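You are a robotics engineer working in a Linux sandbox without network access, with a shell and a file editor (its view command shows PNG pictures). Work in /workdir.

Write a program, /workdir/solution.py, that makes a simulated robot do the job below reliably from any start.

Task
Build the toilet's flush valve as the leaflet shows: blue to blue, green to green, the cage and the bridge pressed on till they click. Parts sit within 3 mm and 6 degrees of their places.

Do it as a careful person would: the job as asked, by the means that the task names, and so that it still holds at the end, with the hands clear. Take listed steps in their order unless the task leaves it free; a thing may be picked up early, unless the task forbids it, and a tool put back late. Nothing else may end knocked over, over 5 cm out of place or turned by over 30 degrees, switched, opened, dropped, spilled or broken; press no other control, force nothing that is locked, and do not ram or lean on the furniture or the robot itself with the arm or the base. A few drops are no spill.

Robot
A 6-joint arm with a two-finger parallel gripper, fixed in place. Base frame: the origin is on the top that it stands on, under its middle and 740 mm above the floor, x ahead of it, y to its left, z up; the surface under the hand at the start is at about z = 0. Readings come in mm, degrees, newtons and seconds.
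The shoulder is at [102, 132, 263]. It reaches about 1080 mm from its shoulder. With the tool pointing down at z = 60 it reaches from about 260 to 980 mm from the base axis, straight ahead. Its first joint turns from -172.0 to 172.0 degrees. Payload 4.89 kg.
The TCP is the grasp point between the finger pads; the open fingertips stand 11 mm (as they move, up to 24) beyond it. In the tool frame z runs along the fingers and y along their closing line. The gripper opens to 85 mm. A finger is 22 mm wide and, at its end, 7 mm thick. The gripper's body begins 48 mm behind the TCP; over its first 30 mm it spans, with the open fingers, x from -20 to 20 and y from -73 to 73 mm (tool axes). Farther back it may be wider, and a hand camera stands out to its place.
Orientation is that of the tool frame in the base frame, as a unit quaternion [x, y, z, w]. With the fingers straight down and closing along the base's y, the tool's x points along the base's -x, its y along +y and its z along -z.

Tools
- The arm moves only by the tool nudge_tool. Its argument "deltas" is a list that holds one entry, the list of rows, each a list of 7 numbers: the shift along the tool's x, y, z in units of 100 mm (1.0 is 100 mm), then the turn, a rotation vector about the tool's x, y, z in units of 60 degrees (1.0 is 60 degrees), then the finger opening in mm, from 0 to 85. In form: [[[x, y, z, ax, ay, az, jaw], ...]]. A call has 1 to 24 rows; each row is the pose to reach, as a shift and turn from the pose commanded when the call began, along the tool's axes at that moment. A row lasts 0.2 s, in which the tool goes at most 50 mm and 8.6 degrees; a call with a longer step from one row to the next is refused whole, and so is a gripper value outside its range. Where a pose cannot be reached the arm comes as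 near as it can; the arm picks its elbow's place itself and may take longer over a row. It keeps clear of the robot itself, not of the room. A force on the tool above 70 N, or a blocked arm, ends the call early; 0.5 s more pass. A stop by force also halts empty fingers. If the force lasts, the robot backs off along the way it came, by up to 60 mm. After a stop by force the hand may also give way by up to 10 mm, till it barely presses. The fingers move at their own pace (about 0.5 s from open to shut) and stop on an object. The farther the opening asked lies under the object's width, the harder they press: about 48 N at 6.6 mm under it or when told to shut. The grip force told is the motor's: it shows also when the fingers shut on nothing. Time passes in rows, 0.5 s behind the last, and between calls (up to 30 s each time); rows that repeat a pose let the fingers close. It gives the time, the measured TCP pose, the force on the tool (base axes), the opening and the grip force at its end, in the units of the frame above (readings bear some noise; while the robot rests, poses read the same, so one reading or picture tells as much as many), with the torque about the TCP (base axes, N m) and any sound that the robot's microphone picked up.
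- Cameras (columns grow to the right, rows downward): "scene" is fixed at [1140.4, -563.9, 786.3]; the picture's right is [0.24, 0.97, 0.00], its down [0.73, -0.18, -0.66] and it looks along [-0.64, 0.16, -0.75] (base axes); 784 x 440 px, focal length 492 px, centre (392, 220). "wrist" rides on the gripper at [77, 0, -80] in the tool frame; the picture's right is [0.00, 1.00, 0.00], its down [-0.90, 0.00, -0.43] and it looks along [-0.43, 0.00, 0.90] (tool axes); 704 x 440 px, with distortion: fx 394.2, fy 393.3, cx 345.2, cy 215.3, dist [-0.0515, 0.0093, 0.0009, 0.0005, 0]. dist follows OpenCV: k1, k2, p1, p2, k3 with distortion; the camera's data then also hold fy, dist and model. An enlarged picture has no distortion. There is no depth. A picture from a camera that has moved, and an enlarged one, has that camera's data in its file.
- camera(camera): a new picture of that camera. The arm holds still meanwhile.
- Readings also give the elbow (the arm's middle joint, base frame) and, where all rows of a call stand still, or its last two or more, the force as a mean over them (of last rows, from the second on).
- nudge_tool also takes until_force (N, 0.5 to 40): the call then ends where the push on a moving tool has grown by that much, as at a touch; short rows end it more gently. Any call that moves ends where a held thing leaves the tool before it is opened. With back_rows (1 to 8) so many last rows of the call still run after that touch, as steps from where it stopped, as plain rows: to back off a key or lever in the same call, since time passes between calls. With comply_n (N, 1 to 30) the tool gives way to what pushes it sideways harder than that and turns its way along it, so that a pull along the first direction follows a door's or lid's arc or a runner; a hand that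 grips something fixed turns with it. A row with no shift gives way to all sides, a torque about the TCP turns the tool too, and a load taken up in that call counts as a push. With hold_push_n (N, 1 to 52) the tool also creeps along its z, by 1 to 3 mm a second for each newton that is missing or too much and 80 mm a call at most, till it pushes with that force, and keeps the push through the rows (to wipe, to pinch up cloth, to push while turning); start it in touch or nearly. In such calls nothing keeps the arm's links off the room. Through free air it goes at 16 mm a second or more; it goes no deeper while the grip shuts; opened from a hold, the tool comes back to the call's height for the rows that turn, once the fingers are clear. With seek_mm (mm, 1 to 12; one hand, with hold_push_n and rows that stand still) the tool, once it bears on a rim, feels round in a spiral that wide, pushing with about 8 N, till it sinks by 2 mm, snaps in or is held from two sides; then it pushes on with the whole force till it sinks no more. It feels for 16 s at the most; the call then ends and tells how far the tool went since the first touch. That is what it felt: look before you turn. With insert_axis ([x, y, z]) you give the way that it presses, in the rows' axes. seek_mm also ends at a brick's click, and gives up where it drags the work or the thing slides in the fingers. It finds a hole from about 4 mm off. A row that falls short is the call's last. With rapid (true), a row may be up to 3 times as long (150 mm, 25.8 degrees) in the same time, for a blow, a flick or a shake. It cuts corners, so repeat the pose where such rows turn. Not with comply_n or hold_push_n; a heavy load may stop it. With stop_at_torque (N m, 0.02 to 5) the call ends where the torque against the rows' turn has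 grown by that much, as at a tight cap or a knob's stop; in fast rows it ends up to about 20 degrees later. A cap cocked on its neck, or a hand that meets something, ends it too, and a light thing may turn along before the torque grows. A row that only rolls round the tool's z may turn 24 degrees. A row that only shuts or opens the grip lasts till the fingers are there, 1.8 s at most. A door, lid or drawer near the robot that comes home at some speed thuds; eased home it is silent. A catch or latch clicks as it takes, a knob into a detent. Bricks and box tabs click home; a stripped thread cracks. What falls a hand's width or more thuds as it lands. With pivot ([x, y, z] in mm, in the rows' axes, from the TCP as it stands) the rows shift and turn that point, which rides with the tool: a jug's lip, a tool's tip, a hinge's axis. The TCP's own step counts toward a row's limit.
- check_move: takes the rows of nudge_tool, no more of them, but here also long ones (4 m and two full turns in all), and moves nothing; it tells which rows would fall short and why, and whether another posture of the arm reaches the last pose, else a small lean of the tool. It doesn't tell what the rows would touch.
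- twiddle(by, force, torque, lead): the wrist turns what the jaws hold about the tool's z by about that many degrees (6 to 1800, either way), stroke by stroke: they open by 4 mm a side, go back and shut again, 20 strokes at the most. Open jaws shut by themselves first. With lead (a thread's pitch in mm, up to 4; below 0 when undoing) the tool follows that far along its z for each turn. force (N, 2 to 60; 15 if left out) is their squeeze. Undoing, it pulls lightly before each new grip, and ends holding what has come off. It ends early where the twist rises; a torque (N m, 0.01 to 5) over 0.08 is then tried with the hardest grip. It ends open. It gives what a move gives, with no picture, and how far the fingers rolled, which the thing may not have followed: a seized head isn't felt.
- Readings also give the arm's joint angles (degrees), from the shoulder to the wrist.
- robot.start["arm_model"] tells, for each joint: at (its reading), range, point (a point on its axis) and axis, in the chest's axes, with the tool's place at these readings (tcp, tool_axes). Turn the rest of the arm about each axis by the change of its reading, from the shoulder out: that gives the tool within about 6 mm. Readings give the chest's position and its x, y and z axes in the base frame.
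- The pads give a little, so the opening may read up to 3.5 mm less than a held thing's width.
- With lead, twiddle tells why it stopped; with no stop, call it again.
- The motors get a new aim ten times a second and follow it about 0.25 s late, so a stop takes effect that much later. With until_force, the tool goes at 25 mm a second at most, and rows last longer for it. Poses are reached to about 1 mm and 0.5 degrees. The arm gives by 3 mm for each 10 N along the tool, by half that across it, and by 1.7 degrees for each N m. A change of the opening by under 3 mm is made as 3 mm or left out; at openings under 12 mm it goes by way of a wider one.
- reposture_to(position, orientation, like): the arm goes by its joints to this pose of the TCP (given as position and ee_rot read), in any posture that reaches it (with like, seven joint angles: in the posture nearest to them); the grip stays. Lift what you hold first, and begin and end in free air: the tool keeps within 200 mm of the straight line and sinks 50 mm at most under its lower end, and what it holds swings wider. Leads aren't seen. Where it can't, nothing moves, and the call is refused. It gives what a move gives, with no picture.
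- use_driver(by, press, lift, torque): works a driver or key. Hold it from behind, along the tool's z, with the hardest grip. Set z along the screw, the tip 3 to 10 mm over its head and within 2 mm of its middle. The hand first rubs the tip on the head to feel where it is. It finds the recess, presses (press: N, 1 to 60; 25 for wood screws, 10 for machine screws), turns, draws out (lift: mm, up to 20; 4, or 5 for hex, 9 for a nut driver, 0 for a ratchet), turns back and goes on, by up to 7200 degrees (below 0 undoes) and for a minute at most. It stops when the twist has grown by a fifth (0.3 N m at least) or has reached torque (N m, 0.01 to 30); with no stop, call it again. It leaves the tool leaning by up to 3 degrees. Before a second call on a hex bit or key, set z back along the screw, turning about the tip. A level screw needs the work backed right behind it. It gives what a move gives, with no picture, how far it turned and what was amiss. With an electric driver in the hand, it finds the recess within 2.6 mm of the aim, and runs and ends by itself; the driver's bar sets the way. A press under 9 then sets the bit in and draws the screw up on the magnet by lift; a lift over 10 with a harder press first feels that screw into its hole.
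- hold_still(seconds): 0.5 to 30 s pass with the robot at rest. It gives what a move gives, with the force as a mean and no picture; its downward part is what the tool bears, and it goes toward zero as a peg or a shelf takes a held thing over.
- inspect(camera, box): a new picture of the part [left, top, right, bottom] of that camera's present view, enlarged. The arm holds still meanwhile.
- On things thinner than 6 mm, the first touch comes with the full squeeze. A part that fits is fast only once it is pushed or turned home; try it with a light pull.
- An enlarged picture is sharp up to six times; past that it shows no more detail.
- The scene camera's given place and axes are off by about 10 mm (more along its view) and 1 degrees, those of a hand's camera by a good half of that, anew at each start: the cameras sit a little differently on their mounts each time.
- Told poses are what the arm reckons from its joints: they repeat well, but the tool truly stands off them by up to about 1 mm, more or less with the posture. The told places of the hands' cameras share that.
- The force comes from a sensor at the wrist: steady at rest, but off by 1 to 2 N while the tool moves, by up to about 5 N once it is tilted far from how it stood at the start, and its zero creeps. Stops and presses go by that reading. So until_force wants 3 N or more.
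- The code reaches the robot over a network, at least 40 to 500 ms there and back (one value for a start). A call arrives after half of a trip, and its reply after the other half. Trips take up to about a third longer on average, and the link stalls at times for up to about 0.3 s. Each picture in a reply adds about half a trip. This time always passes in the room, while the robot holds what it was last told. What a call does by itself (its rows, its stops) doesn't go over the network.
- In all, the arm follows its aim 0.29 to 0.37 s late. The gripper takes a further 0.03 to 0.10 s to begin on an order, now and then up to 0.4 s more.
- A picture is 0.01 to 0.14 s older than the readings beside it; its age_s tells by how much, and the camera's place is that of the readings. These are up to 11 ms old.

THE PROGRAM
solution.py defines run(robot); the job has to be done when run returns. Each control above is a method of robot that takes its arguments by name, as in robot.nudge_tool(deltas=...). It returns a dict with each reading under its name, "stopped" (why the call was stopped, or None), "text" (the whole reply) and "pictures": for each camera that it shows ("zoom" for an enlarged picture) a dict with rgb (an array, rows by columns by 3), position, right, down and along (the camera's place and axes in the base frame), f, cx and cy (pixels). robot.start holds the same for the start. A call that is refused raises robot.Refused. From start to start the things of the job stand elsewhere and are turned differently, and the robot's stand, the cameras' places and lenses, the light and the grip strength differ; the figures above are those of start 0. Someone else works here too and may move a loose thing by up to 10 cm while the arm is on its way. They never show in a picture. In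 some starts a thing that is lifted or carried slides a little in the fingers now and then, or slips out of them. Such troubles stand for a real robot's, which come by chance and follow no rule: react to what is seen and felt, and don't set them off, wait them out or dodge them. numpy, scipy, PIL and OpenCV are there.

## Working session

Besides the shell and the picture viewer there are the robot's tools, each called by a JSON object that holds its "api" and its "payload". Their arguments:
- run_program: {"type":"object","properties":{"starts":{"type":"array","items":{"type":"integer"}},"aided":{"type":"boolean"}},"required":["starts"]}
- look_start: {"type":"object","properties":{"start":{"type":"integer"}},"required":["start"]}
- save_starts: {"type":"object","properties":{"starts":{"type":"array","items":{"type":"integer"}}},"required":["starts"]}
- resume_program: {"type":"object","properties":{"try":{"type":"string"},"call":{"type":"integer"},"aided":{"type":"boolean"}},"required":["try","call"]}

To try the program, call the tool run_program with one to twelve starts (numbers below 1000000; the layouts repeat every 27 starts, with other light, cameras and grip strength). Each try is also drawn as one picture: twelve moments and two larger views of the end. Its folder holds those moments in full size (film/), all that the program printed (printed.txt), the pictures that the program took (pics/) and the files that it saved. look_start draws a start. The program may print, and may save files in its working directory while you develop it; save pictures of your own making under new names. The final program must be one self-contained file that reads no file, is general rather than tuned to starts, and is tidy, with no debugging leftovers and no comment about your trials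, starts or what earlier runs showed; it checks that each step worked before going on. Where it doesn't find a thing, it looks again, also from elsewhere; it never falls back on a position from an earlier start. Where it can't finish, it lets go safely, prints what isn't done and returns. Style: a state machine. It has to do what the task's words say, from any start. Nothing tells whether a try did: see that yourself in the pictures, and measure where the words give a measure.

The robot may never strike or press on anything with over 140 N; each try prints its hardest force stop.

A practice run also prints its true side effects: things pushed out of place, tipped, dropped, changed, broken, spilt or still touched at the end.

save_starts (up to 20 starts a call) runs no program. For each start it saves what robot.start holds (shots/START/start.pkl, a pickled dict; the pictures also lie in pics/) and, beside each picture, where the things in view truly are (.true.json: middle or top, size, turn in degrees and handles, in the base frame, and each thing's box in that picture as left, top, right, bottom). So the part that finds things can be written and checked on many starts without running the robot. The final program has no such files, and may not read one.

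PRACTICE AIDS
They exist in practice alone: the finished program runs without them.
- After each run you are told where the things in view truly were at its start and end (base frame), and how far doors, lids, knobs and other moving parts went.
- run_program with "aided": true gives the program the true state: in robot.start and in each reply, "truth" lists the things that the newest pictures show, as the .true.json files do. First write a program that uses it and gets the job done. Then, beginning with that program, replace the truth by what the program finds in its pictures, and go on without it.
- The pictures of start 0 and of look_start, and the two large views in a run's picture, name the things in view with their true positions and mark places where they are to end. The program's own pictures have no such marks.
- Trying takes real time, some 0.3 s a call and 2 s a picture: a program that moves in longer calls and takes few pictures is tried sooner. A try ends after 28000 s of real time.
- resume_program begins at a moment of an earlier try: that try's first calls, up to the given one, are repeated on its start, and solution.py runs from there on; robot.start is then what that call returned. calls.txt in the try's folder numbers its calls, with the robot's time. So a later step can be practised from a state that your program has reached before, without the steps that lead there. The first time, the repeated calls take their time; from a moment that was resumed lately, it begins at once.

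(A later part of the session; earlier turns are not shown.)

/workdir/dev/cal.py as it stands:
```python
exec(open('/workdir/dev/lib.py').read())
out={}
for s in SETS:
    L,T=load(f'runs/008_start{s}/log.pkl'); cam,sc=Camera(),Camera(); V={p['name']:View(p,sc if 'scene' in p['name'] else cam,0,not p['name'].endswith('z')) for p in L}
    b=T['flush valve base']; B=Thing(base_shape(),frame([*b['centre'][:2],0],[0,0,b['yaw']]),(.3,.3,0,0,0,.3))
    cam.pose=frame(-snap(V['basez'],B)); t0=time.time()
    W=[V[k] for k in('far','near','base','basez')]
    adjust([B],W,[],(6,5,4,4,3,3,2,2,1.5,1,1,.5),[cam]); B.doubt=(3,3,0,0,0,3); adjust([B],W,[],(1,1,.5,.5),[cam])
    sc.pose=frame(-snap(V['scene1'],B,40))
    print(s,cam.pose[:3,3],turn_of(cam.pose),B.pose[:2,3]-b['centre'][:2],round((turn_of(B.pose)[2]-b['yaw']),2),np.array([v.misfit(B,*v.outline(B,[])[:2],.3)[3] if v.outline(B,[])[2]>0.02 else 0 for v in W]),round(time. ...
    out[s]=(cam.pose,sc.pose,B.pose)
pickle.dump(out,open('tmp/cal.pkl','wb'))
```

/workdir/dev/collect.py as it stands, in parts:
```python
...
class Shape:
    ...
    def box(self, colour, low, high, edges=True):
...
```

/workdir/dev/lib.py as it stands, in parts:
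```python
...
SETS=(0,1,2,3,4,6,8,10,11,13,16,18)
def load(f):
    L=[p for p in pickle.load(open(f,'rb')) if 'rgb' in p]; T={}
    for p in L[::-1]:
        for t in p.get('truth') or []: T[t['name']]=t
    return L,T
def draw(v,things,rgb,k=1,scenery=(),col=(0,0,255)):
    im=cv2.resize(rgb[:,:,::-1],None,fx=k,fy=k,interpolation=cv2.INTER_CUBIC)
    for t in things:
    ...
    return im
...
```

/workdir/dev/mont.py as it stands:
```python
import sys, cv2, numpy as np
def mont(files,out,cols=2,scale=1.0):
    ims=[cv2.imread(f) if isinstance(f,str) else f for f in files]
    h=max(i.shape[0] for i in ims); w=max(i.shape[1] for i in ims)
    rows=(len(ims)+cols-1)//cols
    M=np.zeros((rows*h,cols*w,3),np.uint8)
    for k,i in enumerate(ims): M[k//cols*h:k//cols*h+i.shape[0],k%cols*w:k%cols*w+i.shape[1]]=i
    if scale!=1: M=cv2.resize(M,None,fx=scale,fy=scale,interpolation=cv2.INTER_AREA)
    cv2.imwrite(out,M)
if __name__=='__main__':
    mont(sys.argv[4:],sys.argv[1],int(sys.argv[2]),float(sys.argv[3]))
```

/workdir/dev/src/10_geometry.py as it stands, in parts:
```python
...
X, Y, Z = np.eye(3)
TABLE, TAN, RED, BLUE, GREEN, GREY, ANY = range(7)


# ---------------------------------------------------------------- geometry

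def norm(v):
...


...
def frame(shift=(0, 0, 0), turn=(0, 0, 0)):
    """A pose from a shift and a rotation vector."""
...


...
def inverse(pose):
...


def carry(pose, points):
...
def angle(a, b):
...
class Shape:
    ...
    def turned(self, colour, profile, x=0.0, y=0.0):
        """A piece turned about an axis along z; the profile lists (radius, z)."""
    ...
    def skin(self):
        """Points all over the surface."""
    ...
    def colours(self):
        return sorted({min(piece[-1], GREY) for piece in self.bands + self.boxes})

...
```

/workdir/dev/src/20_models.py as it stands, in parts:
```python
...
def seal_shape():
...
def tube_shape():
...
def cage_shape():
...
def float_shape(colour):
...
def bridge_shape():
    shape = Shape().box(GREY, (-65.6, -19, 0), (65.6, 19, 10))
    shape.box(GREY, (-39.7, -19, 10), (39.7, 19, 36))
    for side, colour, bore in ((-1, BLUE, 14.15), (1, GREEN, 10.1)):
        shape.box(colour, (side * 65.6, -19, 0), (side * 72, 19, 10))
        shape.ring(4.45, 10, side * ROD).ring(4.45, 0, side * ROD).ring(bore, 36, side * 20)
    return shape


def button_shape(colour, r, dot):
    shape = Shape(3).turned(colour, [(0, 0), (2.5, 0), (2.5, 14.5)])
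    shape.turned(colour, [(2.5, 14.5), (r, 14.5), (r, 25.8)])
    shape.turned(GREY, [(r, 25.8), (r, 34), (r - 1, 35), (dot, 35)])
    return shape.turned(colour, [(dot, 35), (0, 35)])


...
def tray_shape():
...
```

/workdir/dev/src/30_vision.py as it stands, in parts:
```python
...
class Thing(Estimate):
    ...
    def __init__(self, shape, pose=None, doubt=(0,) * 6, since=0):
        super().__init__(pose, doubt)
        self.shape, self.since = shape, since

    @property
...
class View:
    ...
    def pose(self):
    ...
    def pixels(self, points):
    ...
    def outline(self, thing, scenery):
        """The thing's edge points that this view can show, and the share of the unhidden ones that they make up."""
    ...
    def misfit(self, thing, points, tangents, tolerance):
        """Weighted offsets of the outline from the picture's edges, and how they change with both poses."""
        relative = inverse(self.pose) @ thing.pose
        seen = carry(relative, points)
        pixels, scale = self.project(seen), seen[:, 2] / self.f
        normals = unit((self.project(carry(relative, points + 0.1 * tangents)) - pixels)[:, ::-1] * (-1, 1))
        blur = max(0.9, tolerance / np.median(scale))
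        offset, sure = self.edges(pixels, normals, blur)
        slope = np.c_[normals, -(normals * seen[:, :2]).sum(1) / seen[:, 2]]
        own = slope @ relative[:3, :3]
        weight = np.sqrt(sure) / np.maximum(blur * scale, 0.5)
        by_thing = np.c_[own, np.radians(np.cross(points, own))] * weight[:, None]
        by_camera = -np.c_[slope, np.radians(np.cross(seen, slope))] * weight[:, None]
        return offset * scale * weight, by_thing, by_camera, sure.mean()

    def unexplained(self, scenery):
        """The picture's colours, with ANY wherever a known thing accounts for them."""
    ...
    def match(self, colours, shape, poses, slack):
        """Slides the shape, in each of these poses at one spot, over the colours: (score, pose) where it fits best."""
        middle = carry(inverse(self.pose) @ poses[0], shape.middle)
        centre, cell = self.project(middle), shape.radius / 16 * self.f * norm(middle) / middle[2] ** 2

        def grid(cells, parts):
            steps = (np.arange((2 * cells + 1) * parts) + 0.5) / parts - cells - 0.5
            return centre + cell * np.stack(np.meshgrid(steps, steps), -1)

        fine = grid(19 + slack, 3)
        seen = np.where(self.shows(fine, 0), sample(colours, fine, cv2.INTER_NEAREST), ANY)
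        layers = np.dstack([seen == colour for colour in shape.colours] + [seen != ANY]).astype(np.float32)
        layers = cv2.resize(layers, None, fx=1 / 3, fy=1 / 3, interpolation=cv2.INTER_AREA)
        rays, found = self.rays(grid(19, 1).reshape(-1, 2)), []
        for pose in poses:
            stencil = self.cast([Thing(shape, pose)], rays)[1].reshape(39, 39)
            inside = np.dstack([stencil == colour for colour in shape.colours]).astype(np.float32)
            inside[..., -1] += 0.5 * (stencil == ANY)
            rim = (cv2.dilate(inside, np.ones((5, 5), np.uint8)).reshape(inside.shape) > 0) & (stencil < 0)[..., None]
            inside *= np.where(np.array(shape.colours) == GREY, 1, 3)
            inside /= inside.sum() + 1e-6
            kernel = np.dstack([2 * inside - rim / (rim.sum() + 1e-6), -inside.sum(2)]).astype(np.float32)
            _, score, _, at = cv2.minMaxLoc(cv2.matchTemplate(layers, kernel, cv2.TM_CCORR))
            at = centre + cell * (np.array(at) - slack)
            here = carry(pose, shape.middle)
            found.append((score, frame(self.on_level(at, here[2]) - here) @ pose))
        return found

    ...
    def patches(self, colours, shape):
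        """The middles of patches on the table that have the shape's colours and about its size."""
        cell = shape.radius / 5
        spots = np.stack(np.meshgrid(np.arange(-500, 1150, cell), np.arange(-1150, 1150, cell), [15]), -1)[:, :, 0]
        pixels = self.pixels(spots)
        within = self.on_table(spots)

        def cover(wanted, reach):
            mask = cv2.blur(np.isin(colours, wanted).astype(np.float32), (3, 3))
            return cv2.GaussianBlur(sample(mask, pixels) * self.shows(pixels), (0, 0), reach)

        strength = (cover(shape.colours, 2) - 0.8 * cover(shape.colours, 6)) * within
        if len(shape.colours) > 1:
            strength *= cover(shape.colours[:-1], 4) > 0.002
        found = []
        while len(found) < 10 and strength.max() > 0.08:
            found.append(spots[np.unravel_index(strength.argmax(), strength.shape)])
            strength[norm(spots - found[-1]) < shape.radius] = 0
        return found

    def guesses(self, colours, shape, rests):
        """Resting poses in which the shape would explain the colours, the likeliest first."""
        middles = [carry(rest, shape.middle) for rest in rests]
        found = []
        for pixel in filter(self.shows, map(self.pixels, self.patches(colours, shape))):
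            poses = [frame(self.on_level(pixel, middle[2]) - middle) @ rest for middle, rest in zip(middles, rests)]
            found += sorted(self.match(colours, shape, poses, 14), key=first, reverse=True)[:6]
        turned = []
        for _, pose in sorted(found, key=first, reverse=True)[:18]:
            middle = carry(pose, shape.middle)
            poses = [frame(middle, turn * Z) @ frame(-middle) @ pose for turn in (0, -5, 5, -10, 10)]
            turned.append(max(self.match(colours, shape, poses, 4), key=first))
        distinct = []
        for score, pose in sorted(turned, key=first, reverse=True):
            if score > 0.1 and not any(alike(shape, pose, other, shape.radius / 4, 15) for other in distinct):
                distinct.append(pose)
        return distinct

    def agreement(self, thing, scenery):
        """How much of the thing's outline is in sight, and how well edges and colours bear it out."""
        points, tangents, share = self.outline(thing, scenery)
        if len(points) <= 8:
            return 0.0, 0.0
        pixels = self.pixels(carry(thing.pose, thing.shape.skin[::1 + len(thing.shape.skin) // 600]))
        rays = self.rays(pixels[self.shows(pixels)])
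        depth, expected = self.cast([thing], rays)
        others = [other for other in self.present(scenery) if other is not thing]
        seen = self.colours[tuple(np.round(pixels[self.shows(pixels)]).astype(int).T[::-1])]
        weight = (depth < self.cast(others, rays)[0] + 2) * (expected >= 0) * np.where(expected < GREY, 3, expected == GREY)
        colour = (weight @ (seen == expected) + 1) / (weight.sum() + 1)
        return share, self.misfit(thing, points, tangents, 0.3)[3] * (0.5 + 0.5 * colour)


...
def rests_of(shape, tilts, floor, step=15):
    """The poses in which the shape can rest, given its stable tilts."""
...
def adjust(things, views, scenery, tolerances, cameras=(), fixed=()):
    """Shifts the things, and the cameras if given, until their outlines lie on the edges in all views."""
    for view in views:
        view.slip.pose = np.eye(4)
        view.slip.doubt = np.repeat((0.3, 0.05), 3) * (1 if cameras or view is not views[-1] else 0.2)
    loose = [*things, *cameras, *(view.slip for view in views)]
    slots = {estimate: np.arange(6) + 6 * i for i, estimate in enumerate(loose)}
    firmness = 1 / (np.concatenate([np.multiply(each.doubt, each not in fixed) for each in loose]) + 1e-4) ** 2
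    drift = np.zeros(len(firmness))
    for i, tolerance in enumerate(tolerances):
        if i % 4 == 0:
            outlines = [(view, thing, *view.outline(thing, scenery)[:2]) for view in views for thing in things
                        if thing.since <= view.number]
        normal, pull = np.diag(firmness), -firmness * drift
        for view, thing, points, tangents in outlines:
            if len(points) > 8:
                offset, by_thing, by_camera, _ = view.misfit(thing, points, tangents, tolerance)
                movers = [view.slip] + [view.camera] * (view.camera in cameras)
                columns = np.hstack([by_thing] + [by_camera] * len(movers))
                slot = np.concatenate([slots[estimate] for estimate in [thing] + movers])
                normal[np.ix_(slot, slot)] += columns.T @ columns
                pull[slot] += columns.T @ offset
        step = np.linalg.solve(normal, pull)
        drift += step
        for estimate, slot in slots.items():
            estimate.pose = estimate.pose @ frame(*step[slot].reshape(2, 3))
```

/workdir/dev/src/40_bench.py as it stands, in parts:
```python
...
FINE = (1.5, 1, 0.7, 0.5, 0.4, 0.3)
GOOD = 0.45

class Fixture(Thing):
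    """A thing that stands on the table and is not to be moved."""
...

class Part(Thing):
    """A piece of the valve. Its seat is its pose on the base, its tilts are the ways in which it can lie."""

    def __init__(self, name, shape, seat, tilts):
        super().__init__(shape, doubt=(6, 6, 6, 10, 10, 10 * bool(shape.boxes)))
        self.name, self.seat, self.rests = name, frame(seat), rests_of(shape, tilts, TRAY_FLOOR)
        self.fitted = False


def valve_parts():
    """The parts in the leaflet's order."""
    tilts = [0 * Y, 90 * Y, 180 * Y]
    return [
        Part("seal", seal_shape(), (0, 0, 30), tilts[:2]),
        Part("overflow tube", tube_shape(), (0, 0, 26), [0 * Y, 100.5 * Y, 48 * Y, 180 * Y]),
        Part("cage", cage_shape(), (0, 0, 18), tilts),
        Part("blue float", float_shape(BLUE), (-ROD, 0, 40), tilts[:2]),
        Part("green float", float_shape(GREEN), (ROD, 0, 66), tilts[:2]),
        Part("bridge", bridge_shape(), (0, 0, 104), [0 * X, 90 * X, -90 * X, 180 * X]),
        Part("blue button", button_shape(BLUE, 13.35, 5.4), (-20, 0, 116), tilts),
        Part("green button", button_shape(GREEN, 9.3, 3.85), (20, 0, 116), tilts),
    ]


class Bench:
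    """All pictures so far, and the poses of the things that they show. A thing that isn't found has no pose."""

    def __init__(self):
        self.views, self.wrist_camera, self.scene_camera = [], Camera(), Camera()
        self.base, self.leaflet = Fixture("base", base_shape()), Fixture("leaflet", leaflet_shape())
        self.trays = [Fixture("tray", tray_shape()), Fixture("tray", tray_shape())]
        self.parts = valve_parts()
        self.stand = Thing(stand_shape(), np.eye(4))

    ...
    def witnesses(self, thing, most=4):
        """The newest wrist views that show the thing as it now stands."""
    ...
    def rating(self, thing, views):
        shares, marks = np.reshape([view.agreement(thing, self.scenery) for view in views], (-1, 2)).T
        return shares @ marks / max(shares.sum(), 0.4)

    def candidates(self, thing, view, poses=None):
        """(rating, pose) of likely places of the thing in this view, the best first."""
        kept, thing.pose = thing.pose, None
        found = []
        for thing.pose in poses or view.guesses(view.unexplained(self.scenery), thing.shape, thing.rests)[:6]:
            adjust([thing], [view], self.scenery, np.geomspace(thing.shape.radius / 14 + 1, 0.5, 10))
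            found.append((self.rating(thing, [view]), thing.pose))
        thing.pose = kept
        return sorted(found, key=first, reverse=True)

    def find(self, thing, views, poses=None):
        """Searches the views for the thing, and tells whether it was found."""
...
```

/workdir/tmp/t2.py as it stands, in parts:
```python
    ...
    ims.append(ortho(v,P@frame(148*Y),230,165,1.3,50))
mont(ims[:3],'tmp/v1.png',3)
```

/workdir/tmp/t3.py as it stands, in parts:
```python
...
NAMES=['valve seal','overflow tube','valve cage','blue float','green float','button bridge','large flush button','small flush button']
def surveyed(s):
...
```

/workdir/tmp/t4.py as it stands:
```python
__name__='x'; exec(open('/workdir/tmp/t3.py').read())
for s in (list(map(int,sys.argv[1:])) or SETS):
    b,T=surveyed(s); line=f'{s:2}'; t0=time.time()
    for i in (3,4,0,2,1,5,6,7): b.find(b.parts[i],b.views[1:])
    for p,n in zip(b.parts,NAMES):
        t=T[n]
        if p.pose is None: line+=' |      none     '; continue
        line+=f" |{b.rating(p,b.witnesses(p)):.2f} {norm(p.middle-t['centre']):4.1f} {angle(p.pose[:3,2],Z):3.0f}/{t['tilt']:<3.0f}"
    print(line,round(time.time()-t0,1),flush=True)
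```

```bash
cd /workdir; cat > tmp/t5.py <<'E'
__name__='x'; exec(open('/workdir/tmp/t3.py').read())
def crop(v,p,c,scen=(),k=4,r=45):
    im=draw(v,[p] if p.pose is not None else [],v.rgb,k,scen); r=int(r*k); x,y=(v.pixels(np.array(c,float))*k).astype(int)
    im=cv2.copyMakeBorder(im,r,r,r,r,cv2.BORDER_CONSTANT); return im[max(y,0):y+2*r,max(x,0):x+2*r]
if 1:
  ims=[]
  for s,ii in ((0,(3,6)),(4,(3,5,6)),(8,(3,7)),(10,(7,)),(11,(5,)),(1,(6,7)),(18,(2,))):
    b,T=surveyed(s)
    for i in (3,4,0,2,1,5,6,7): b.find(b.parts[i],b.views[1:])
    for i in ii:
        p=b.parts[i]; c=T[NAMES[i]]['centre']; v=min(b.views[1:],key=lambda v:norm(v.pixels(np.array(c,float))-v.centre))
        ims.append(crop(v,p,c,b.scenery,*((2,100) if i in(2,5) else (5,40)))); print(s,p.name,None if p.pose is None else p.middle-c)
  mont(ims,'tmp/v1.png',4)
E
python3 tmp/t5.py
```

```text
0 blue float [ 0.11 -0.5   7.91]
0 blue button [-6.46  1.41 -9.78]
4 blue float [ 1.53 -1.42 11.13]
4 bridge [ -1.36  -2.19 -24.17]
4 blue button [-6.54 -1.06 -8.95]
8 blue float [1.9  1.29 9.89]
8 green button None
10 green button None
11 bridge [ 0.88  4.73 10.05]
1 blue button [ 177.27 -263.83   -5.67]
1 green button [-3.39  2.3   6.38]
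18 cage [4.05 3.02 6.52]
```

View /workdir/tmp/v1.png

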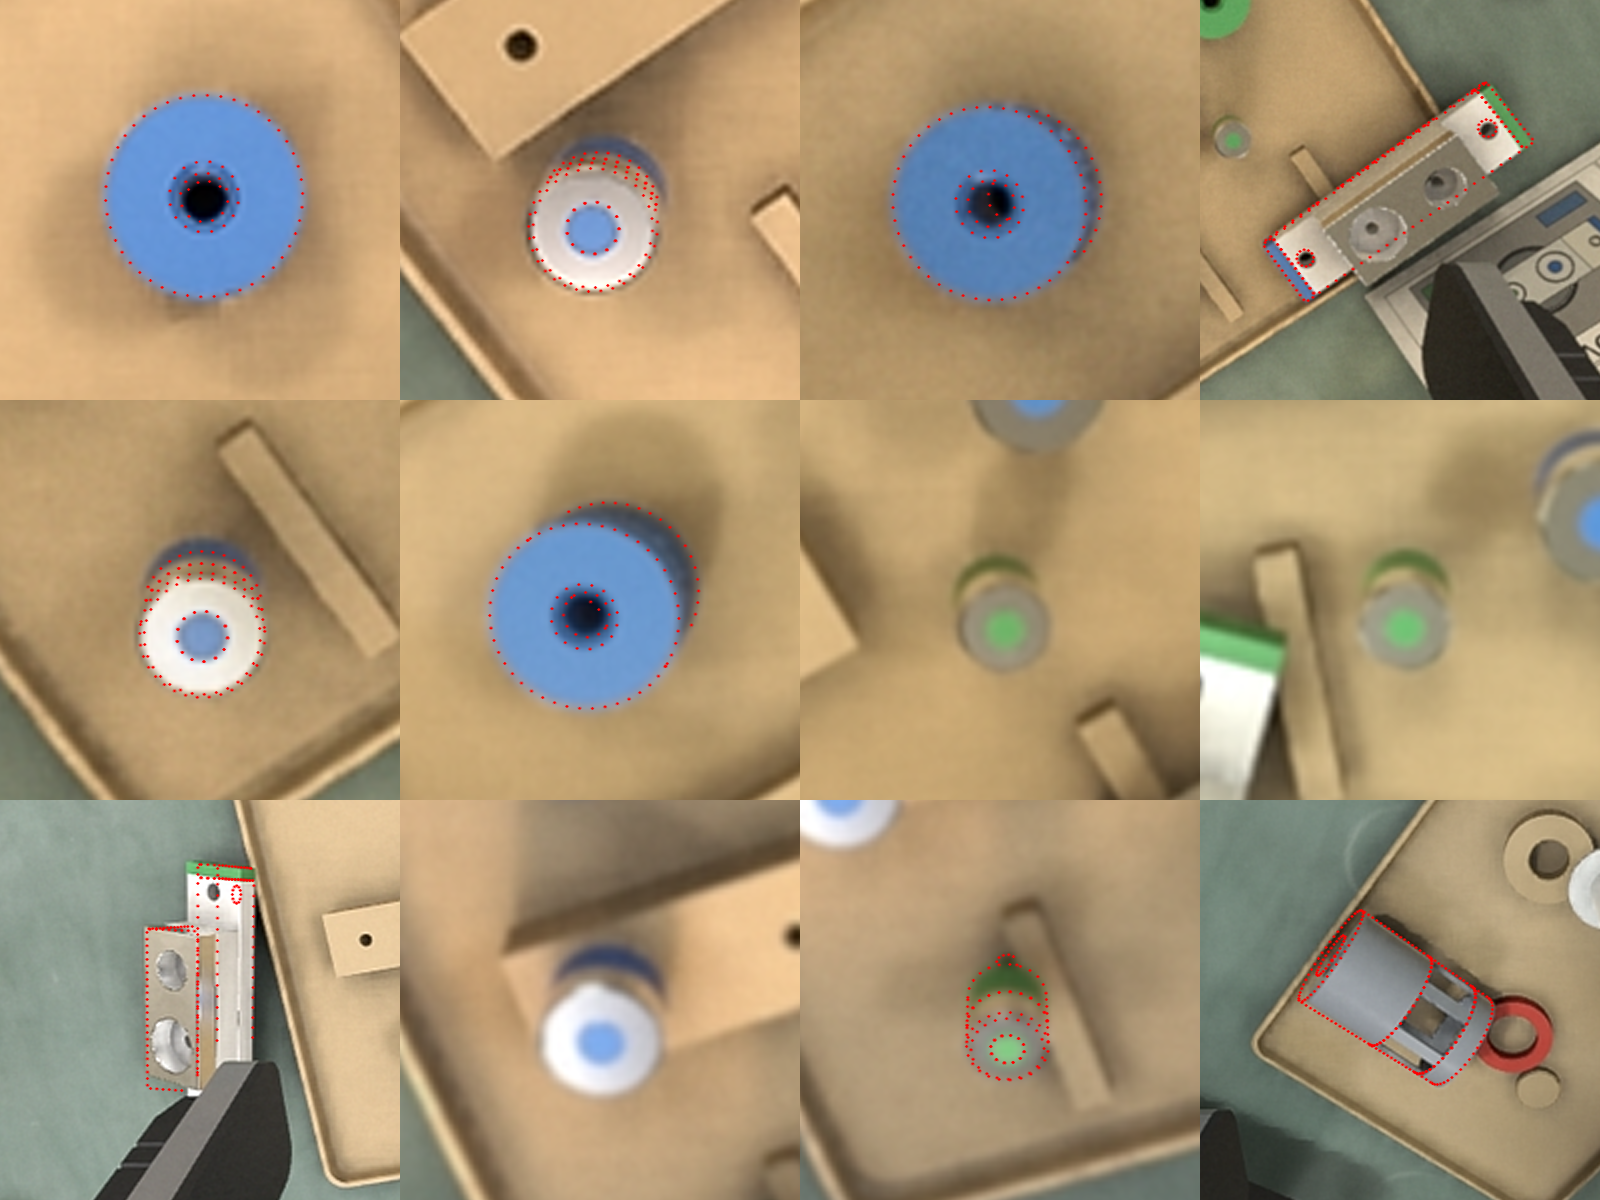

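```bash
cd /workdir; python3 - <<'E'
def sub(p,*pairs):
    s=open(p).read()
    for a,b in pairs:
        assert s.count(a)==1,(a,s.count(a)); s=s.replace(a,b)
    open(p,'w').write(s)
open('dev/sub.py','w').write('''def sub(p,*pairs):
    p=p if '/' in p else __import__('glob').glob('/workdir/dev/src/'+p+'*')[0]
    s=open(p).read()
    for a,b in pairs:
        if isinstance(a,tuple):
            i=s.index(a[0]); j=s.index(a[1],i+1) if a[1] else len(s); s=s[:i]+b+s[j:]
        else:
            assert s.count(a)==1,(a,s.count(a)); s=s.replace(a,b)
    open(p,'w').write(s)
''')
exec(open('dev/sub.py').read())
sub('10',('sorted({min(piece[-1], GREY) for piece in self.bands + self.boxes})','sorted({piece[-1] for piece in self.bands + self.boxes} - {ANY})'))
sub('20',('shape.box(GREY, (-39.7, -19, 10), (39.7, 19, 36))','shape.box(GREY, (-39.7, -19, 10), (39.7, 19, 25.5)).box(ANY, (-39.7, -19, 25.5), (39.7, 19, 36))'),
 ('shape.turned(GREY, [(r, 25.8)','shape.turned(ANY, [(r, 25.8)'))
sub('30',("            inside[..., -1] += 0.5 * (stencil == ANY)\n",""),
 ('''            rim = (cv2.dilate(inside, np.ones((5, 5), np.uint8)).reshape(inside.shape) > 0) & (stencil < 0)[..., None]
''','''            rim = (cv2.dilate((stencil >= 0).astype(np.uint8), np.ones((5, 5), np.uint8)) > 0) & (stencil < 0)
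'''),
 ('2 * inside - rim / (rim.sum() + 1e-6)','2 * inside - rim[..., None] / (rim.sum() + 1e-6)'),
 ('strength.max() > 0.08','strength.max() > 0.05'),
 ('''        self.shape, self.since = shape, since
''','''        self.shape, self.since, self.resting = shape, since, False

    def floor(self, point):
        """The height at which this thing bears what stands at the point."""
        return 0.0
'''),
 ('''        return offset * scale * weight, by_thing, by_camera, sure.mean()
''','''        swell = (own * (points - thing.shape.middle)).sum(1) / thing.shape.radius * weight
        swell /= np.sqrt(swell @ swell + 1 / (0.4 * np.median(scale)) ** 2)
        return offset * scale * weight, by_thing, by_camera, swell, sure.mean()
'''),
 ('0.3)[3] * (0.5','0.3)[-1] * (0.5'),
 ('offset, by_thing, by_camera, _ =','offset, by_thing, by_camera, swell, _ ='),
 ('''                normal[np.ix_(slot, slot)] += columns.T @ columns
                pull[slot] += columns.T @ offset
''','''                telling = columns - np.outer(swell, swell @ columns)
                normal[np.ix_(slot, slot)] += telling.T @ columns
                pull[slot] += telling.T @ offset
        for thing in things:
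            if thing.resting:
                up = thing.pose[2, :3]
                foot = thing.shape.skin[np.argmin(thing.shape.skin @ up)]
                spot = carry(thing.pose, foot)
                row = np.r_[up, np.radians(np.cross(foot, up))]
                normal[np.ix_(slots[thing], slots[thing])] += np.outer(row, row)
                pull[slots[thing]] += row * (max(other.floor(spot) for other in [thing, *scenery]) - spot[2])
'''))
sub('40',(('class Part(','def valve_parts'),'''class Tray(Fixture):
    def __init__(self):
        super().__init__("tray", tray_shape())

    def floor(self, point):
        return TRAY_FLOOR * (np.abs(carry(inverse(self.pose), point)[:2]) < TRAY).all()


class Part(Thing):
    """A piece of the valve. Its seat is its pose on the base, its tilts are the ways in which it can lie."""

    def __init__(self, name, shape, seat, tilts, wobble):
        super().__init__(shape, doubt=(6, 6, 6, wobble, wobble, wobble * bool(shape.boxes)))
        self.name, self.seat, self.rests = name, frame(seat), rests_of(shape, tilts, TRAY_FLOOR)
        self.resting, self.fitted = True, False


'''),
 (('        Part("seal"','class Bench'),'''        Part("seal", seal_shape(), (0, 0, 30), tilts[:2], 8),
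        Part("overflow tube", tube_shape(), (0, 0, 26), [0 * Y, 100.5 * Y, 48 * Y, 180 * Y], 5),
        Part("cage", cage_shape(), (0, 0, 18), tilts, 5),
        Part("blue float", float_shape(BLUE), (-ROD, 0, 40), tilts[:2], 2),
        Part("green float", float_shape(GREEN), (ROD, 0, 66), tilts[:2], 2),
        Part("bridge", bridge_shape(), (0, 0, 104), [roll * X for roll in (0, 25, -25, 90, -90, 180)], 8),
        Part("blue button", button_shape(BLUE, 13.35, 5.4), (-20, 0, 116), tilts, 1.5),
        Part("green button", button_shape(GREEN, 9.3, 3.85), (20, 0, 116), tilts, 1.5),
    ]


'''),('[Fixture("tray", tray_shape()), Fixture("tray", tray_shape())]','[Tray(), Tray()]'))
E
sed -i 's/misfit(B,\*v.outline(B,\[\])\[:2\],.3)\[3\]/misfit(B,*v.outline(B,[])[:2],.3)[-1]/' dev/cal.py
(python3 tmp/t4.py 0 1 2 3 4 6 > tmp/a.txt & python3 tmp/t4.py 8 10 11 13 16 18 > tmp/b.txt; wait); cat tmp/a.txt tmp/b.txt
```

```text
 0 |0.83  0.9   1/0   |0.79  1.5   1/0   |0.71  0.8   0/0   |0.68  1.0   1/0   |0.75  0.7   0/0   |0.76  1.3   9/9   |      none      |0.48  0.7   0/0   9.6
 1 |0.79  0.8   2/0   |0.77  0.6   1/0   |0.59  0.4  90/90  |0.67  1.2   2/0   |0.69  1.0   2/0   |0.55  2.4   7/2   |0.53 329.9  91/0   |0.48  1.4   0/0   13.4
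 2 |0.84  4.0   2/0   |0.83  4.2   0/0   |0.67  3.4  89/90  |0.71  3.8   1/0   |0.71  2.7   1/0   |0.56  9.1 162/0   |0.52  3.3   3/0   |0.55  3.1   2/0   11.7
 3 |0.87  2.1   2/0   |0.78  2.9   4/3   |0.69  2.3   0/0   |0.76  0.7   0/0   |0.75  0.5   0/0   |0.77  0.9   0/0   |0.58  0.9   2/0   |0.63  1.1   0/0   10.9
 4 |0.81  0.3   1/0   |0.76  0.3   0/0   |0.65  0.9  91/90  |0.66  1.0   2/0   |0.66  1.0   1/0   |0.67  4.1   2/2   |      none      |      none      9.6
 6 |0.83  0.8   1/0   |0.78  1.0   0/0   |0.71  0.4  91/90  |0.74  2.0   1/0   |0.76  1.5   1/0   |0.62  2.9  89/90  |0.56  1.9   2/0   |0.64  1.6   1/0   13.1
 8 |0.79  1.1   1/0   |0.75  1.4   3/3   |0.64  1.2   0/0   |0.68  0.8   1/0   |0.68  0.8   1/0   |0.58  4.5   2/2   |      none      |      none      10.5
10 |0.80  1.5   1/0   |0.77  1.1   0/0   |0.65  0.9  91/90  |0.64  2.4   1/0   |0.72  1.9   2/0   |0.76  3.9   2/2   |      none      |0.54  1.5   1/0   9.2
11 |0.84  2.2   1/0   |0.81  2.1   0/0   |0.69  1.6  90/90  |0.73  1.1   1/0   |0.64  1.5   1/0   |0.72  1.4  24/24  |0.52  1.2   1/0   |0.52  1.6   2/0   11.1
13 |0.80  1.3   0/0   |0.73  0.7   1/0   |0.66  1.4   0/0   |0.71  1.0   2/0   |0.66  0.7   1/0   |0.61  1.4   1/0   |0.64  1.2 179/180 |0.62  1.7   2/0   9.5
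16 |0.82  1.0   2/0   |0.81  0.6   0/0   |0.72  0.3  91/90  |0.67  1.8   3/0   |0.72  1.6   1/0   |0.69  1.9  90/90  |      none      |0.50  0.9   2/0   11.9
18 |0.81  1.1   2/0   |0.84  1.2   3/3   |0.66  2.8  87/90  |0.75  1.5   1/0   |0.75  1.2   0/0   |0.71  0.7   8/8   |0.65 296.8  94/0   |0.62  1.1   0/0   12.4
```

```bash
cd /workdir; python3 - <<'E'
exec(open('dev/sub.py').read())
sub('20',('shape.box(GREY, (-39.7, -19, 10), (39.7, 19, 25.5)).box(ANY, (-39.7, -19, 25.5), (39.7, 19, 36))','shape.box(GREY, (-39.7, -19, 10), (39.7, 19, 36))\n    shape.box(ANY, (-39.71, -19.01, 25.5), (39.71, 19.01, 36.01), edged=False)'))
E
cat > tmp/t6.py <<'E'
__name__='x'; exec(open('/workdir/tmp/t3.py').read())
PAL=np.array([(90,120,90),(120,170,220),(0,0,255),(255,60,0),(0,220,0),(200,200,200),(0,0,0)],np.uint8)
ims=[]
for s,i in ((0,6),(4,6),(4,7),(8,6),(8,7),(1,6),(18,6),(16,6)):
    b,T=surveyed(s)
    for j in (3,4,0,2,1,5): b.find(b.parts[j],b.views[1:])
    p=b.parts[i]; c=np.array(T[NAMES[i]]['centre'],float); v=min(b.views[1:],key=lambda v:norm(v.pixels(c)-v.centre)); x,y=v.pixels(c).astype(int)
    col=v.unexplained(b.scenery); ims+=[cv2.resize(a[max(0,y-30):y+30,x-30:x+30],None,fx=4,fy=4,interpolation=cv2.INTER_NEAREST) for a in (v.rgb[:,:,::-1],PAL[col])]
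    p.pose=frame(c-p.shape.middle); adjust([p],[v],b.scenery,FINE); r=b.rating(p,[v]); ag=v.agreement(p,b.scenery); e=v.misfit(p,*v.outline(p,b.scenery)[:2],.3)[-1]; p.pose=None
    print(s,p.name,'true',round(r,2),round(e,2),'patch',[int(norm((q-c)[:2])) for q in v.patches(col,p.shape)],'guess',[(int(norm(carry(g,p.shape.middle)-c)),int(angle(g[:3,2],Z))) for g in v.guesses(col,p.shape,p.rests)][:8],[(round(float(r),2),int(norm(carry(g,p.shape.middle)-c))) for r,g in b.candidates(p,v)])
mont(ims,'tmp/v1.png',8)
E
python3 tmp/t6.py
```

```text
0 blue button true 0.49 0.81 patch [9] guess [] []
4 blue button true 0.47 0.8 patch [11] guess [(27, 90)] [(0.25, 23)]
4 green button true 0.45 0.66 patch [6] guess [] []
8 blue button true 0.46 0.64 patch [5] guess [(2, 0)] [(0.46, 0)]
8 green button true 0.39 0.64 patch [7] guess [] []
1 blue button true 0.47 0.75 patch [331, 311, 14, 353] guess [(327, 90), (329, 90), (330, 90)] [(0.56, 330), (0.45, 329), (0.41, 338)]
18 blue button true 0.54 0.73 patch [293, 22, 5, 315] guess [(296, 90), (37, 90), (36, 90), (292, 90), (294, 90), (35, 90), (291, 90)] [(0.61, 299), (0.58, 296), (0.52, 309), (0.41, 301), (0.38, 296), (0.19, 36)]
16 blue button true 0.5 0.75 patch [9] guess [] []
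```

View /workdir/tmp/v1.png

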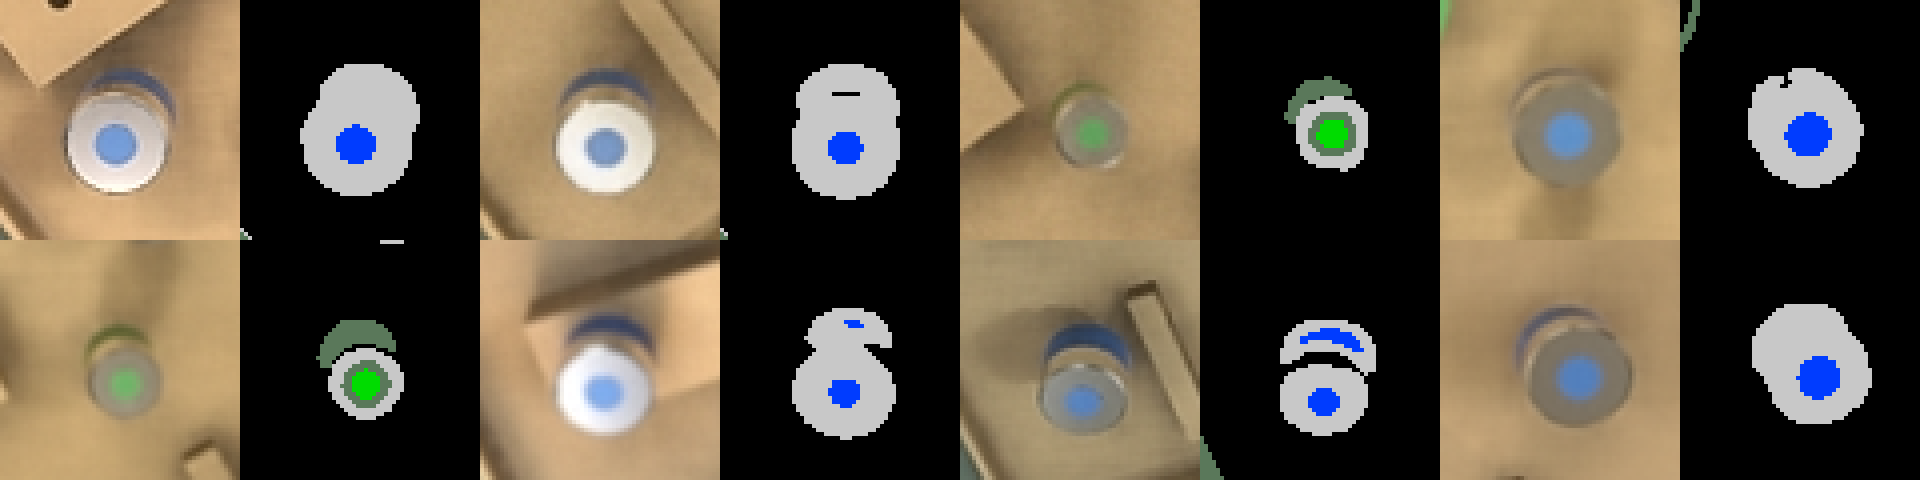

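```bash
cd /workdir; python3 - <<'E'
exec(open('dev/sub.py').read())
sub('20',('''    shape.turned(ANY, [(r, 25.8), (r, 34), (r - 1, 35), (dot, 35)])
''','''    shape.turned(ANY, [(r, 25.8), (r, 34.5)]).turned(GREY, [(r, 34.5), (dot, 35)])
'''))
sub('30',('if score > 0.1 and','if score > -0.2 and'),
('''        layers = np.dstack([seen == colour for colour in shape.colours] + [seen != ANY]).astype(np.float32)
''','''        layers = np.dstack([LIKENESS[colour, seen] for colour in shape.colours] + [seen != ANY]).astype(np.float32)
'''),
('weight @ (seen == expected)','weight @ LIKENESS[expected, seen]'))
sub('10',('= range(7)\n','= range(7)\nLIKENESS = np.eye(7)  # rows: a surface\'s colour, columns: how it shows; shaded blue and green look dull\nLIKENESS[BLUE, GREY] = LIKENESS[GREEN, TABLE] = 0.4\n'))
E
cat > tmp/t5.py <<'E'
__name__='x'; exec(open('/workdir/tmp/t3.py').read())
def crop(v,p,c,scen=(),k=4,r=45):
    im=draw(v,[p] if p.pose is not None else [],v.rgb,k,scen); r=int(r*k); x,y=(v.pixels(np.array(c,float))*k).astype(int)
    im=cv2.copyMakeBorder(im,r,r,r,r,cv2.BORDER_CONSTANT); return im[max(y,0):y+2*r,max(x,0):x+2*r]
ims=[]
for s in (list(map(int,sys.argv[2:])) or SETS):
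    b,T=surveyed(s); line=f'{s:2}'; t0=time.time()
    for i in (3,4,0,2,1,5,6,7): b.find(b.parts[i],b.views[1:])
    for p,n in zip(b.parts,NAMES):
        t=T[n]
        if p.pose is None: line+=' |      none     '; continue
        e=norm(p.middle-t['centre']); a=angle(p.pose[:3,2],Z); line+=f" |{b.rating(p,b.witnesses(p)):.2f} {e:4.1f} {a:3.0f}/{t['tilt']:<3.0f}"
        if e>5 or abs(a-t['tilt'])>6:
            v=min(b.views[1:],key=lambda v:norm(v.pixels(p.middle)-v.centre)); ims.append(crop(v,p,p.middle,b.scenery,*((1.5,100) if p.shape.radius>40 else (3,50))))
    print(line,round(time.time()-t0,1),flush=True)
cv2.imwrite(f'tmp/{sys.argv[1]}.png',np.hstack([cv2.resize(i,(300,300)) for i in ims]) if ims else np.zeros((9,9,3)))
E
cat > tmp/t5.sh <<'E'
(python3 tmp/t5.py a 0 1 2 3 4 6 > tmp/a.txt & python3 tmp/t5.py b 8 10 11 13 16 18 > tmp/b.txt; wait); cat tmp/a.txt tmp/b.txt; python3 dev/mont.py tmp/v1.png 1 1 tmp/a.png tmp/b.png
E
sh tmp/t5.sh
```

```text
 0 |0.84  0.9   1/0   |0.79  1.5   1/0   |0.70  0.8   0/0   |0.67  1.0   1/0   |0.74  0.7   0/0   |0.79  1.2   9/9   |0.70  1.4   1/0   |0.56  0.7   1/0   9.3
 1 |0.78  0.8   2/0   |0.76  0.6   1/0   |0.59  0.4  90/90  |0.70  1.1   2/0   |0.70  1.0   2/0   |0.67  1.4   2/2   |0.55  5.8   4/0   |0.56  1.4   1/0   13.4
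 2 |0.83  4.0   2/0   |0.83  4.2   0/0   |0.69  3.4  89/90  |0.73  3.8   1/0   |0.72  2.7   1/0   |0.55  6.2 159/0   |0.63  3.1   2/0   |0.61  3.1   2/0   14.0
 3 |0.87  2.0   2/0   |0.78  2.9   4/3   |0.68  2.5   0/0   |0.78  0.7   1/0   |0.76  0.5   0/0   |0.80  1.0   0/0   |0.68  1.1   1/0   |0.66  1.3   1/0   13.2
 4 |0.81  0.3   1/0   |0.75  0.3   0/0   |0.64  0.9  91/90  |0.68  1.0   2/0   |0.68  1.0   1/0   |0.68  4.3   2/2   |0.65  1.3   2/0   |0.60  1.4   3/0   11.1
 6 |0.84  0.8   1/0   |0.78  1.0   0/0   |0.71  0.4  91/90  |0.77  2.0   1/0   |0.77  1.5   1/0   |0.71  2.8  89/90  |0.65  2.1   1/0   |0.69  1.7   1/0   14.0
 8 |0.79  1.1   1/0   |0.75  1.4   3/3   |0.63  1.2   0/0   |0.70  0.8   1/0   |0.67  0.8   1/0   |0.59  4.8   1/2   |0.57  1.4   3/0   |0.58  1.1   2/0   10.7
10 |0.80  1.5   1/0   |0.77  1.1   0/0   |0.64  0.9  91/90  |0.65  2.4   1/0   |0.71  1.9   2/0   |0.77  4.2   2/2   |0.61  1.5   1/0   |0.58  1.7   0/0   9.9
11 |0.84  2.2   1/0   |0.81  2.1   0/0   |0.66  1.6  90/90  |0.75  1.1   1/0   |0.68  1.5   1/0   |0.72  1.3  24/24  |0.64  0.9   1/0   |0.60  1.3   1/0   12.6
13 |0.81  1.3   0/0   |0.75  0.7   1/0   |0.66  1.4   0/0   |0.73  0.9   2/0   |0.66  0.7   1/0   |0.68  1.3   1/0   |0.62  1.2 177/180 |0.66  1.6   2/0   11.0
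16 |0.82  1.0   2/0   |0.81  0.6   0/0   |0.72  0.3  91/90  |0.70  1.8   3/0   |0.73  1.6   1/0   |0.44  7.0  73/90  |0.63  1.2   1/0   |0.58  1.1   1/0   14.5
18 |0.82  1.1   2/0   |0.84  1.2   3/3   |0.66  2.8  87/90  |0.77  1.5   1/0   |0.75  1.2   0/0   |0.74  0.8   8/8   |0.63 294.7  91/0   |0.65  1.1   1/0   13.0
```

View /workdir/tmp/v1.png

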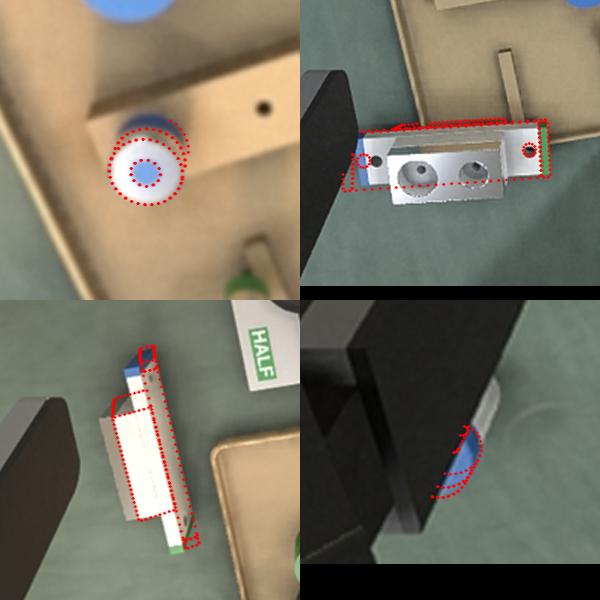

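```bash
cd /workdir; python3 - <<'E'
exec(open('dev/sub.py').read())
sub('30',('row = np.r_[up, np.radians(np.cross(foot, up))]','row = np.r_[up, np.radians(np.cross(foot, up))]'),
('+= np.outer(row, row)','+= np.outer(row, row) / 5'),('pull[slots[thing]] += row * (','pull[slots[thing]] += row / 5 * ('))
sub('40',('max(shares.sum(), 0.4)','(shares.sum() + 0.15)'),('GOOD = 0.45','GOOD = 0.42'))
E
cat > tmp/t6.py <<'E'
__name__='x'; exec(open('/workdir/tmp/t3.py').read())
PAL=np.array([(90,120,90),(120,170,220),(0,0,255),(255,60,0),(0,220,0),(200,200,200),(0,0,0)],np.uint8)
ims=[]
for s,i in ((2,5),(16,5),(8,5),(4,5)):
    b,T=surveyed(s)
    p=b.parts[i]; t=T[NAMES[i]]; c=np.array(t['centre'],float); v=min(b.views[1:],key=lambda v:norm(v.pixels(c)-v.centre)); x,y=v.pixels(c).astype(int)
    col=v.unexplained(b.scenery); ims+=[cv2.resize(a[max(0,y-100):y+100,max(0,x-100):x+100],None,fx=1.2,fy=1.2,interpolation=cv2.INTER_NEAREST) for a in (v.rgb[:,:,::-1],PAL[col])]
    d=lambda g:(int(norm(carry(g,p.shape.middle)-c)),int(angle(g[:3,2],Z)),int((np.degrees(np.arctan2(g[1,0],g[0,0]))-t['yaw']+180)%360-180))
    print(s,t['foot_top_z'],t['tilt'],'guess',[d(g) for g in v.guesses(col,p.shape,p.rests)][:10],[(round(float(r),2),d(g)) for r,g in b.candidates(p,v)])
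mont(ims,'tmp/v1.png',8)
E
python3 tmp/t6.py
```

```text
2 [14.0, 50.0] 0 guess [(12, 0, 1), (11, 90, 1), (7, 25, 1), (11, 179, 1), (212, 90, -139), (212, 90, 41), (11, 90, 1)] [(0.6, (10, 0, 0)), (0.54, (8, 5, 0)), (0.49, (4, 88, -1)), (0.46, (11, 171, 0)), (0.11, (215, 86, 54)), (0.11, (215, 84, -125))]
16 [0.0, 38.0] 90 guess [(4, 90, 0), (241, 0, 10), (233, 0, -170), (241, 25, -145), (255, 25, 45), (238, 25, 14), (214, 0, -20), (8, 90, -180), (24, 90, 0), (174, 90, -110)] [(0.5, (4, 87, -1)), (0.17, (239, 17, -134)), (0.17, (240, 1, 2)), (0.15, (238, 43, 19)), (0.11, (231, 11, -177)), (0.09, (258, 26, 50))]
8 [11.0, 51.0] 2 guess [(3, 25, -3), (9, 0, -3), (9, 90, -3), (9, 179, -3), (7, 25, -3), (12, 90, 177), (12, 90, 2)] [(0.52, (3, 1, 0)), (0.52, (4, 1, 0)), (0.44, (6, 24, 0)), (0.42, (10, 164, 2)), (0.4, (2, 88, 0)), (0.37, (2, 89, -178))]
4 [11.0, 51.0] 2 guess [(3, 25, -3), (9, 0, -3), (10, 179, -3), (9, 90, 1), (5, 25, -3), (13, 179, 172), (14, 90, 177), (28, 90, 152)] [(0.62, (3, 1, 0)), (0.62, (3, 1, 0)), (0.56, (7, 157, -5)), (0.52, (3, 23, 0)), (0.43, (5, 88, 0)), (0.37, (5, 170, 167))]
```

View /workdir/tmp/v1.png

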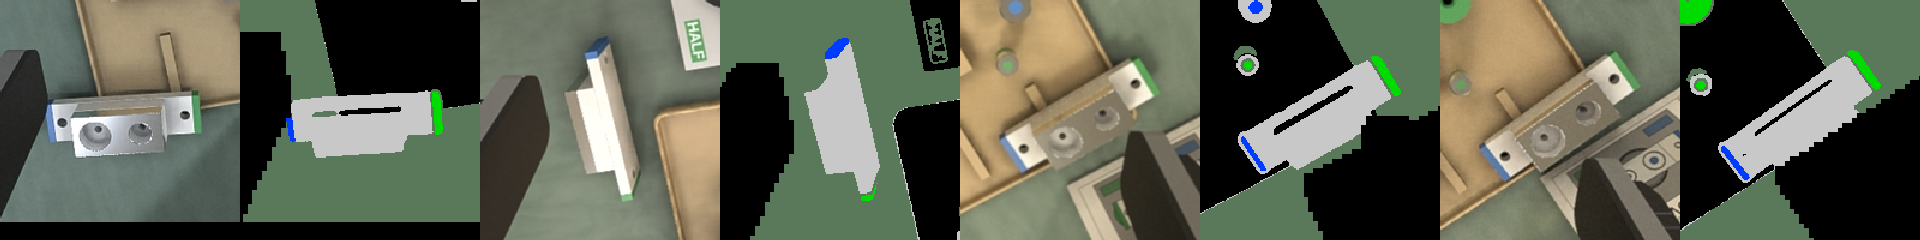

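```bash
cd /workdir; python3 - <<'E'
exec(open('dev/sub.py').read())
sub('30',('self.shape, self.since, self.resting = shape, since, False','self.shape, self.since, self.resting, self.perch = shape, since, False, 0'),
(('                row = np.r_[up,','        step = np.linalg'),'''                above = spot[2] - max(other.floor(spot) for other in [thing, *scenery])
                if not 0 < above < thing.perch:
                    row = np.r_[up, np.radians(np.cross(foot, up))] / 2
                    normal[np.ix_(slots[thing], slots[thing])] += np.outer(row, row)
                    pull[slots[thing]] += row * (np.clip(above, 0, thing.perch) - above) / 2
'''))
sub('40',(('class Part(','def valve_parts'),'''class Part(Thing):
    """A piece of the valve. Its seat is its pose on the base and its tilts are the ways in which it can lie.

    It may be askew of those by about `wobble` degrees, and perch on a rim or holder so many millimetres up.
    """

    def __init__(self, name, shape, seat, tilts, wobble, perch):
        super().__init__(shape, doubt=(6, 6, 6, wobble, wobble, wobble * bool(shape.boxes)))
        self.name, self.seat, self.rests = name, frame(seat), rests_of(shape, tilts, TRAY_FLOOR + perch / 3)
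        self.resting, self.perch, self.fitted = True, perch, False


'''),('tilts[:2], 8)','tilts[:2], 8, 0)'),('180 * Y], 5)','180 * Y], 5, 1)'),('tilts, 5)','tilts, 5, 0)'),('40), tilts[:2], 2)','40), tilts[:2], 2, 0)'),('66), tilts[:2], 2)','66), tilts[:2], 2, 0)'),('180)], 8)','180)], 8, 14)'),('(-20, 0, 116), tilts, 1.5)','(-20, 0, 116), tilts, 1.5, 3)'),('(20, 0, 116), tilts, 1.5)','(20, 0, 116), tilts, 1.5, 3)'),
('np.geomspace(thing.shape.radius / 14 + 1, 0.5, 10)','np.geomspace(thing.shape.radius / 18 + 1, 0.5, 16)'))
E
sh tmp/t5.sh; python3 - <<'E'
exec(open('/workdir/dev/lib.py').read())
import json
for s in range(20):
    T={}
    for f in glob.glob(f'shots/{s}/pics/*.true.json'):
        for t in json.load(open(f))['things']: T[t['name']]=t
    print(s,[(n[:8],t['foot_top_z'][0],t['tilt']) for n,t in T.items() if 'foot_top_z' in t and t['foot_top_z'][0]>4 and 'button' in n or 'seal' in n and (t['tilt'] or t['foot_top_z'][0]>4) or 'cage' in n and t['foot_top_z'][0]!=4],end=' ')
E
```

```text
 0 |0.78  0.8   1/0   |0.74  1.5   1/0   |0.66  1.2   0/0   |0.64  1.3   1/0   |0.71  0.6   0/0   |0.54 29.1 161/9   |0.60  1.6   1/0   |0.52  1.6   1/0   10.3
 1 |0.72  0.7   2/0   |0.66  1.9   1/0   |0.52  0.8  90/90  |0.63  1.1   2/0   |0.67  1.0   2/0   |0.63  1.7   1/2   |      none      |0.48  2.2   0/0   13.7
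 2 |0.73  4.1   2/0   |0.72  3.8   0/0   |0.65  3.5  89/90  |0.67  3.9   1/0   |0.66  2.8   1/0   |0.50  1.5   0/0   |0.51  2.9   2/0   |0.56  3.1   2/0   12.8
 3 |0.75  2.0   2/0   |0.68  2.9   4/3   |0.60  2.4   0/0   |0.71  0.8   0/0   |0.69  0.5   0/0   |0.72  1.0   0/0   |0.61  1.0   1/0   |0.60  1.4   1/0   11.9
 4 |0.71  0.5   1/0   |0.68  0.5   0/0   |0.60  1.0  91/90  |0.59  1.4   2/0   |0.63  1.0   1/0   |0.67  0.6   1/2   |0.58  2.0   2/0   |0.56  1.7   3/0   10.6
 6 |0.74  0.9   1/0   |0.72  1.0   0/0   |0.62  0.9  91/90  |0.73  2.0   1/0   |0.73  1.6   1/0   |0.65  2.9  89/90  |0.61  2.1   1/0   |0.66  1.7   1/0   13.1
 8 |0.73  1.2   2/0   |0.65  2.2   3/3   |0.57  1.5   0/0   |0.61  1.1   1/0   |0.61  0.8   1/0   |0.60  1.3   1/2   |0.52  1.5   3/0   |0.53  1.1   2/0   11.7
10 |0.70  1.4   1/0   |0.67  1.2   0/0   |0.59  0.9  91/90  |0.59  2.3   1/0   |0.68  1.9   2/0   |0.70  1.7   2/2   |0.57  1.7   2/0   |0.54  1.7   0/0   10.4
11 |0.73  2.2   1/0   |0.71  1.9   0/0   |0.64  1.8  90/90  |0.73  1.1   1/0   |0.64  1.5   1/0   |0.64  1.4  24/24  |0.61  0.9   1/0   |0.58  1.4   1/0   12.1
13 |0.75  1.3   0/0   |0.69  0.7   1/0   |0.61  1.9   0/0   |0.69  0.8   2/0   |0.61  0.7   1/0   |0.59  1.2   1/0   |0.59  1.4 177/180 |0.63  1.7   2/0   10.6
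16 |0.72  0.9   2/0   |0.71  1.5   0/0   |0.67  0.3  91/90  |0.65  1.8   4/0   |0.69  1.7   1/0   |0.63  1.9  90/90  |0.60  1.4   1/0   |0.54  1.1   2/0   13.8
18 |0.69  1.1   2/0   |0.73  1.2   3/3   |0.58  2.8  87/90  |0.69  1.5   1/0   |0.69  1.2   0/0   |0.70  0.8   8/8   |0.52  1.9   1/0   |0.59  0.9   1/0   12.9
0 [] 1 [('large fl', 8.0, 0), ('button b', 11.0, 2)] 2 [('button b', 14.0, 0)] 3 [] 4 [('button b', 11.0, 2)] 5 [('button b', 11.0, 2)] 6 [] 7 [('large fl', 8.0, 0)] 8 [('button b', 11.0, 2)] 9 [] 10 [('button b', 12.0, 2)] 11 [] 12 [] 13 [] 14 [('large fl', 8.0, 0), ('button b', 14.0, 0)] 15 [('large fl', 8.0, 0), ('button b', 12.0, 2)] 16 [] 17 [] 18 [('valve ca', 1.0, 90)] 19 [('large fl', 8.0, 0)] [ WARN:0@86.616] global loadsave.cpp:1063 imwrite_ Unsupported depth image for selected encoder is fallbacked to CV_8U.
```

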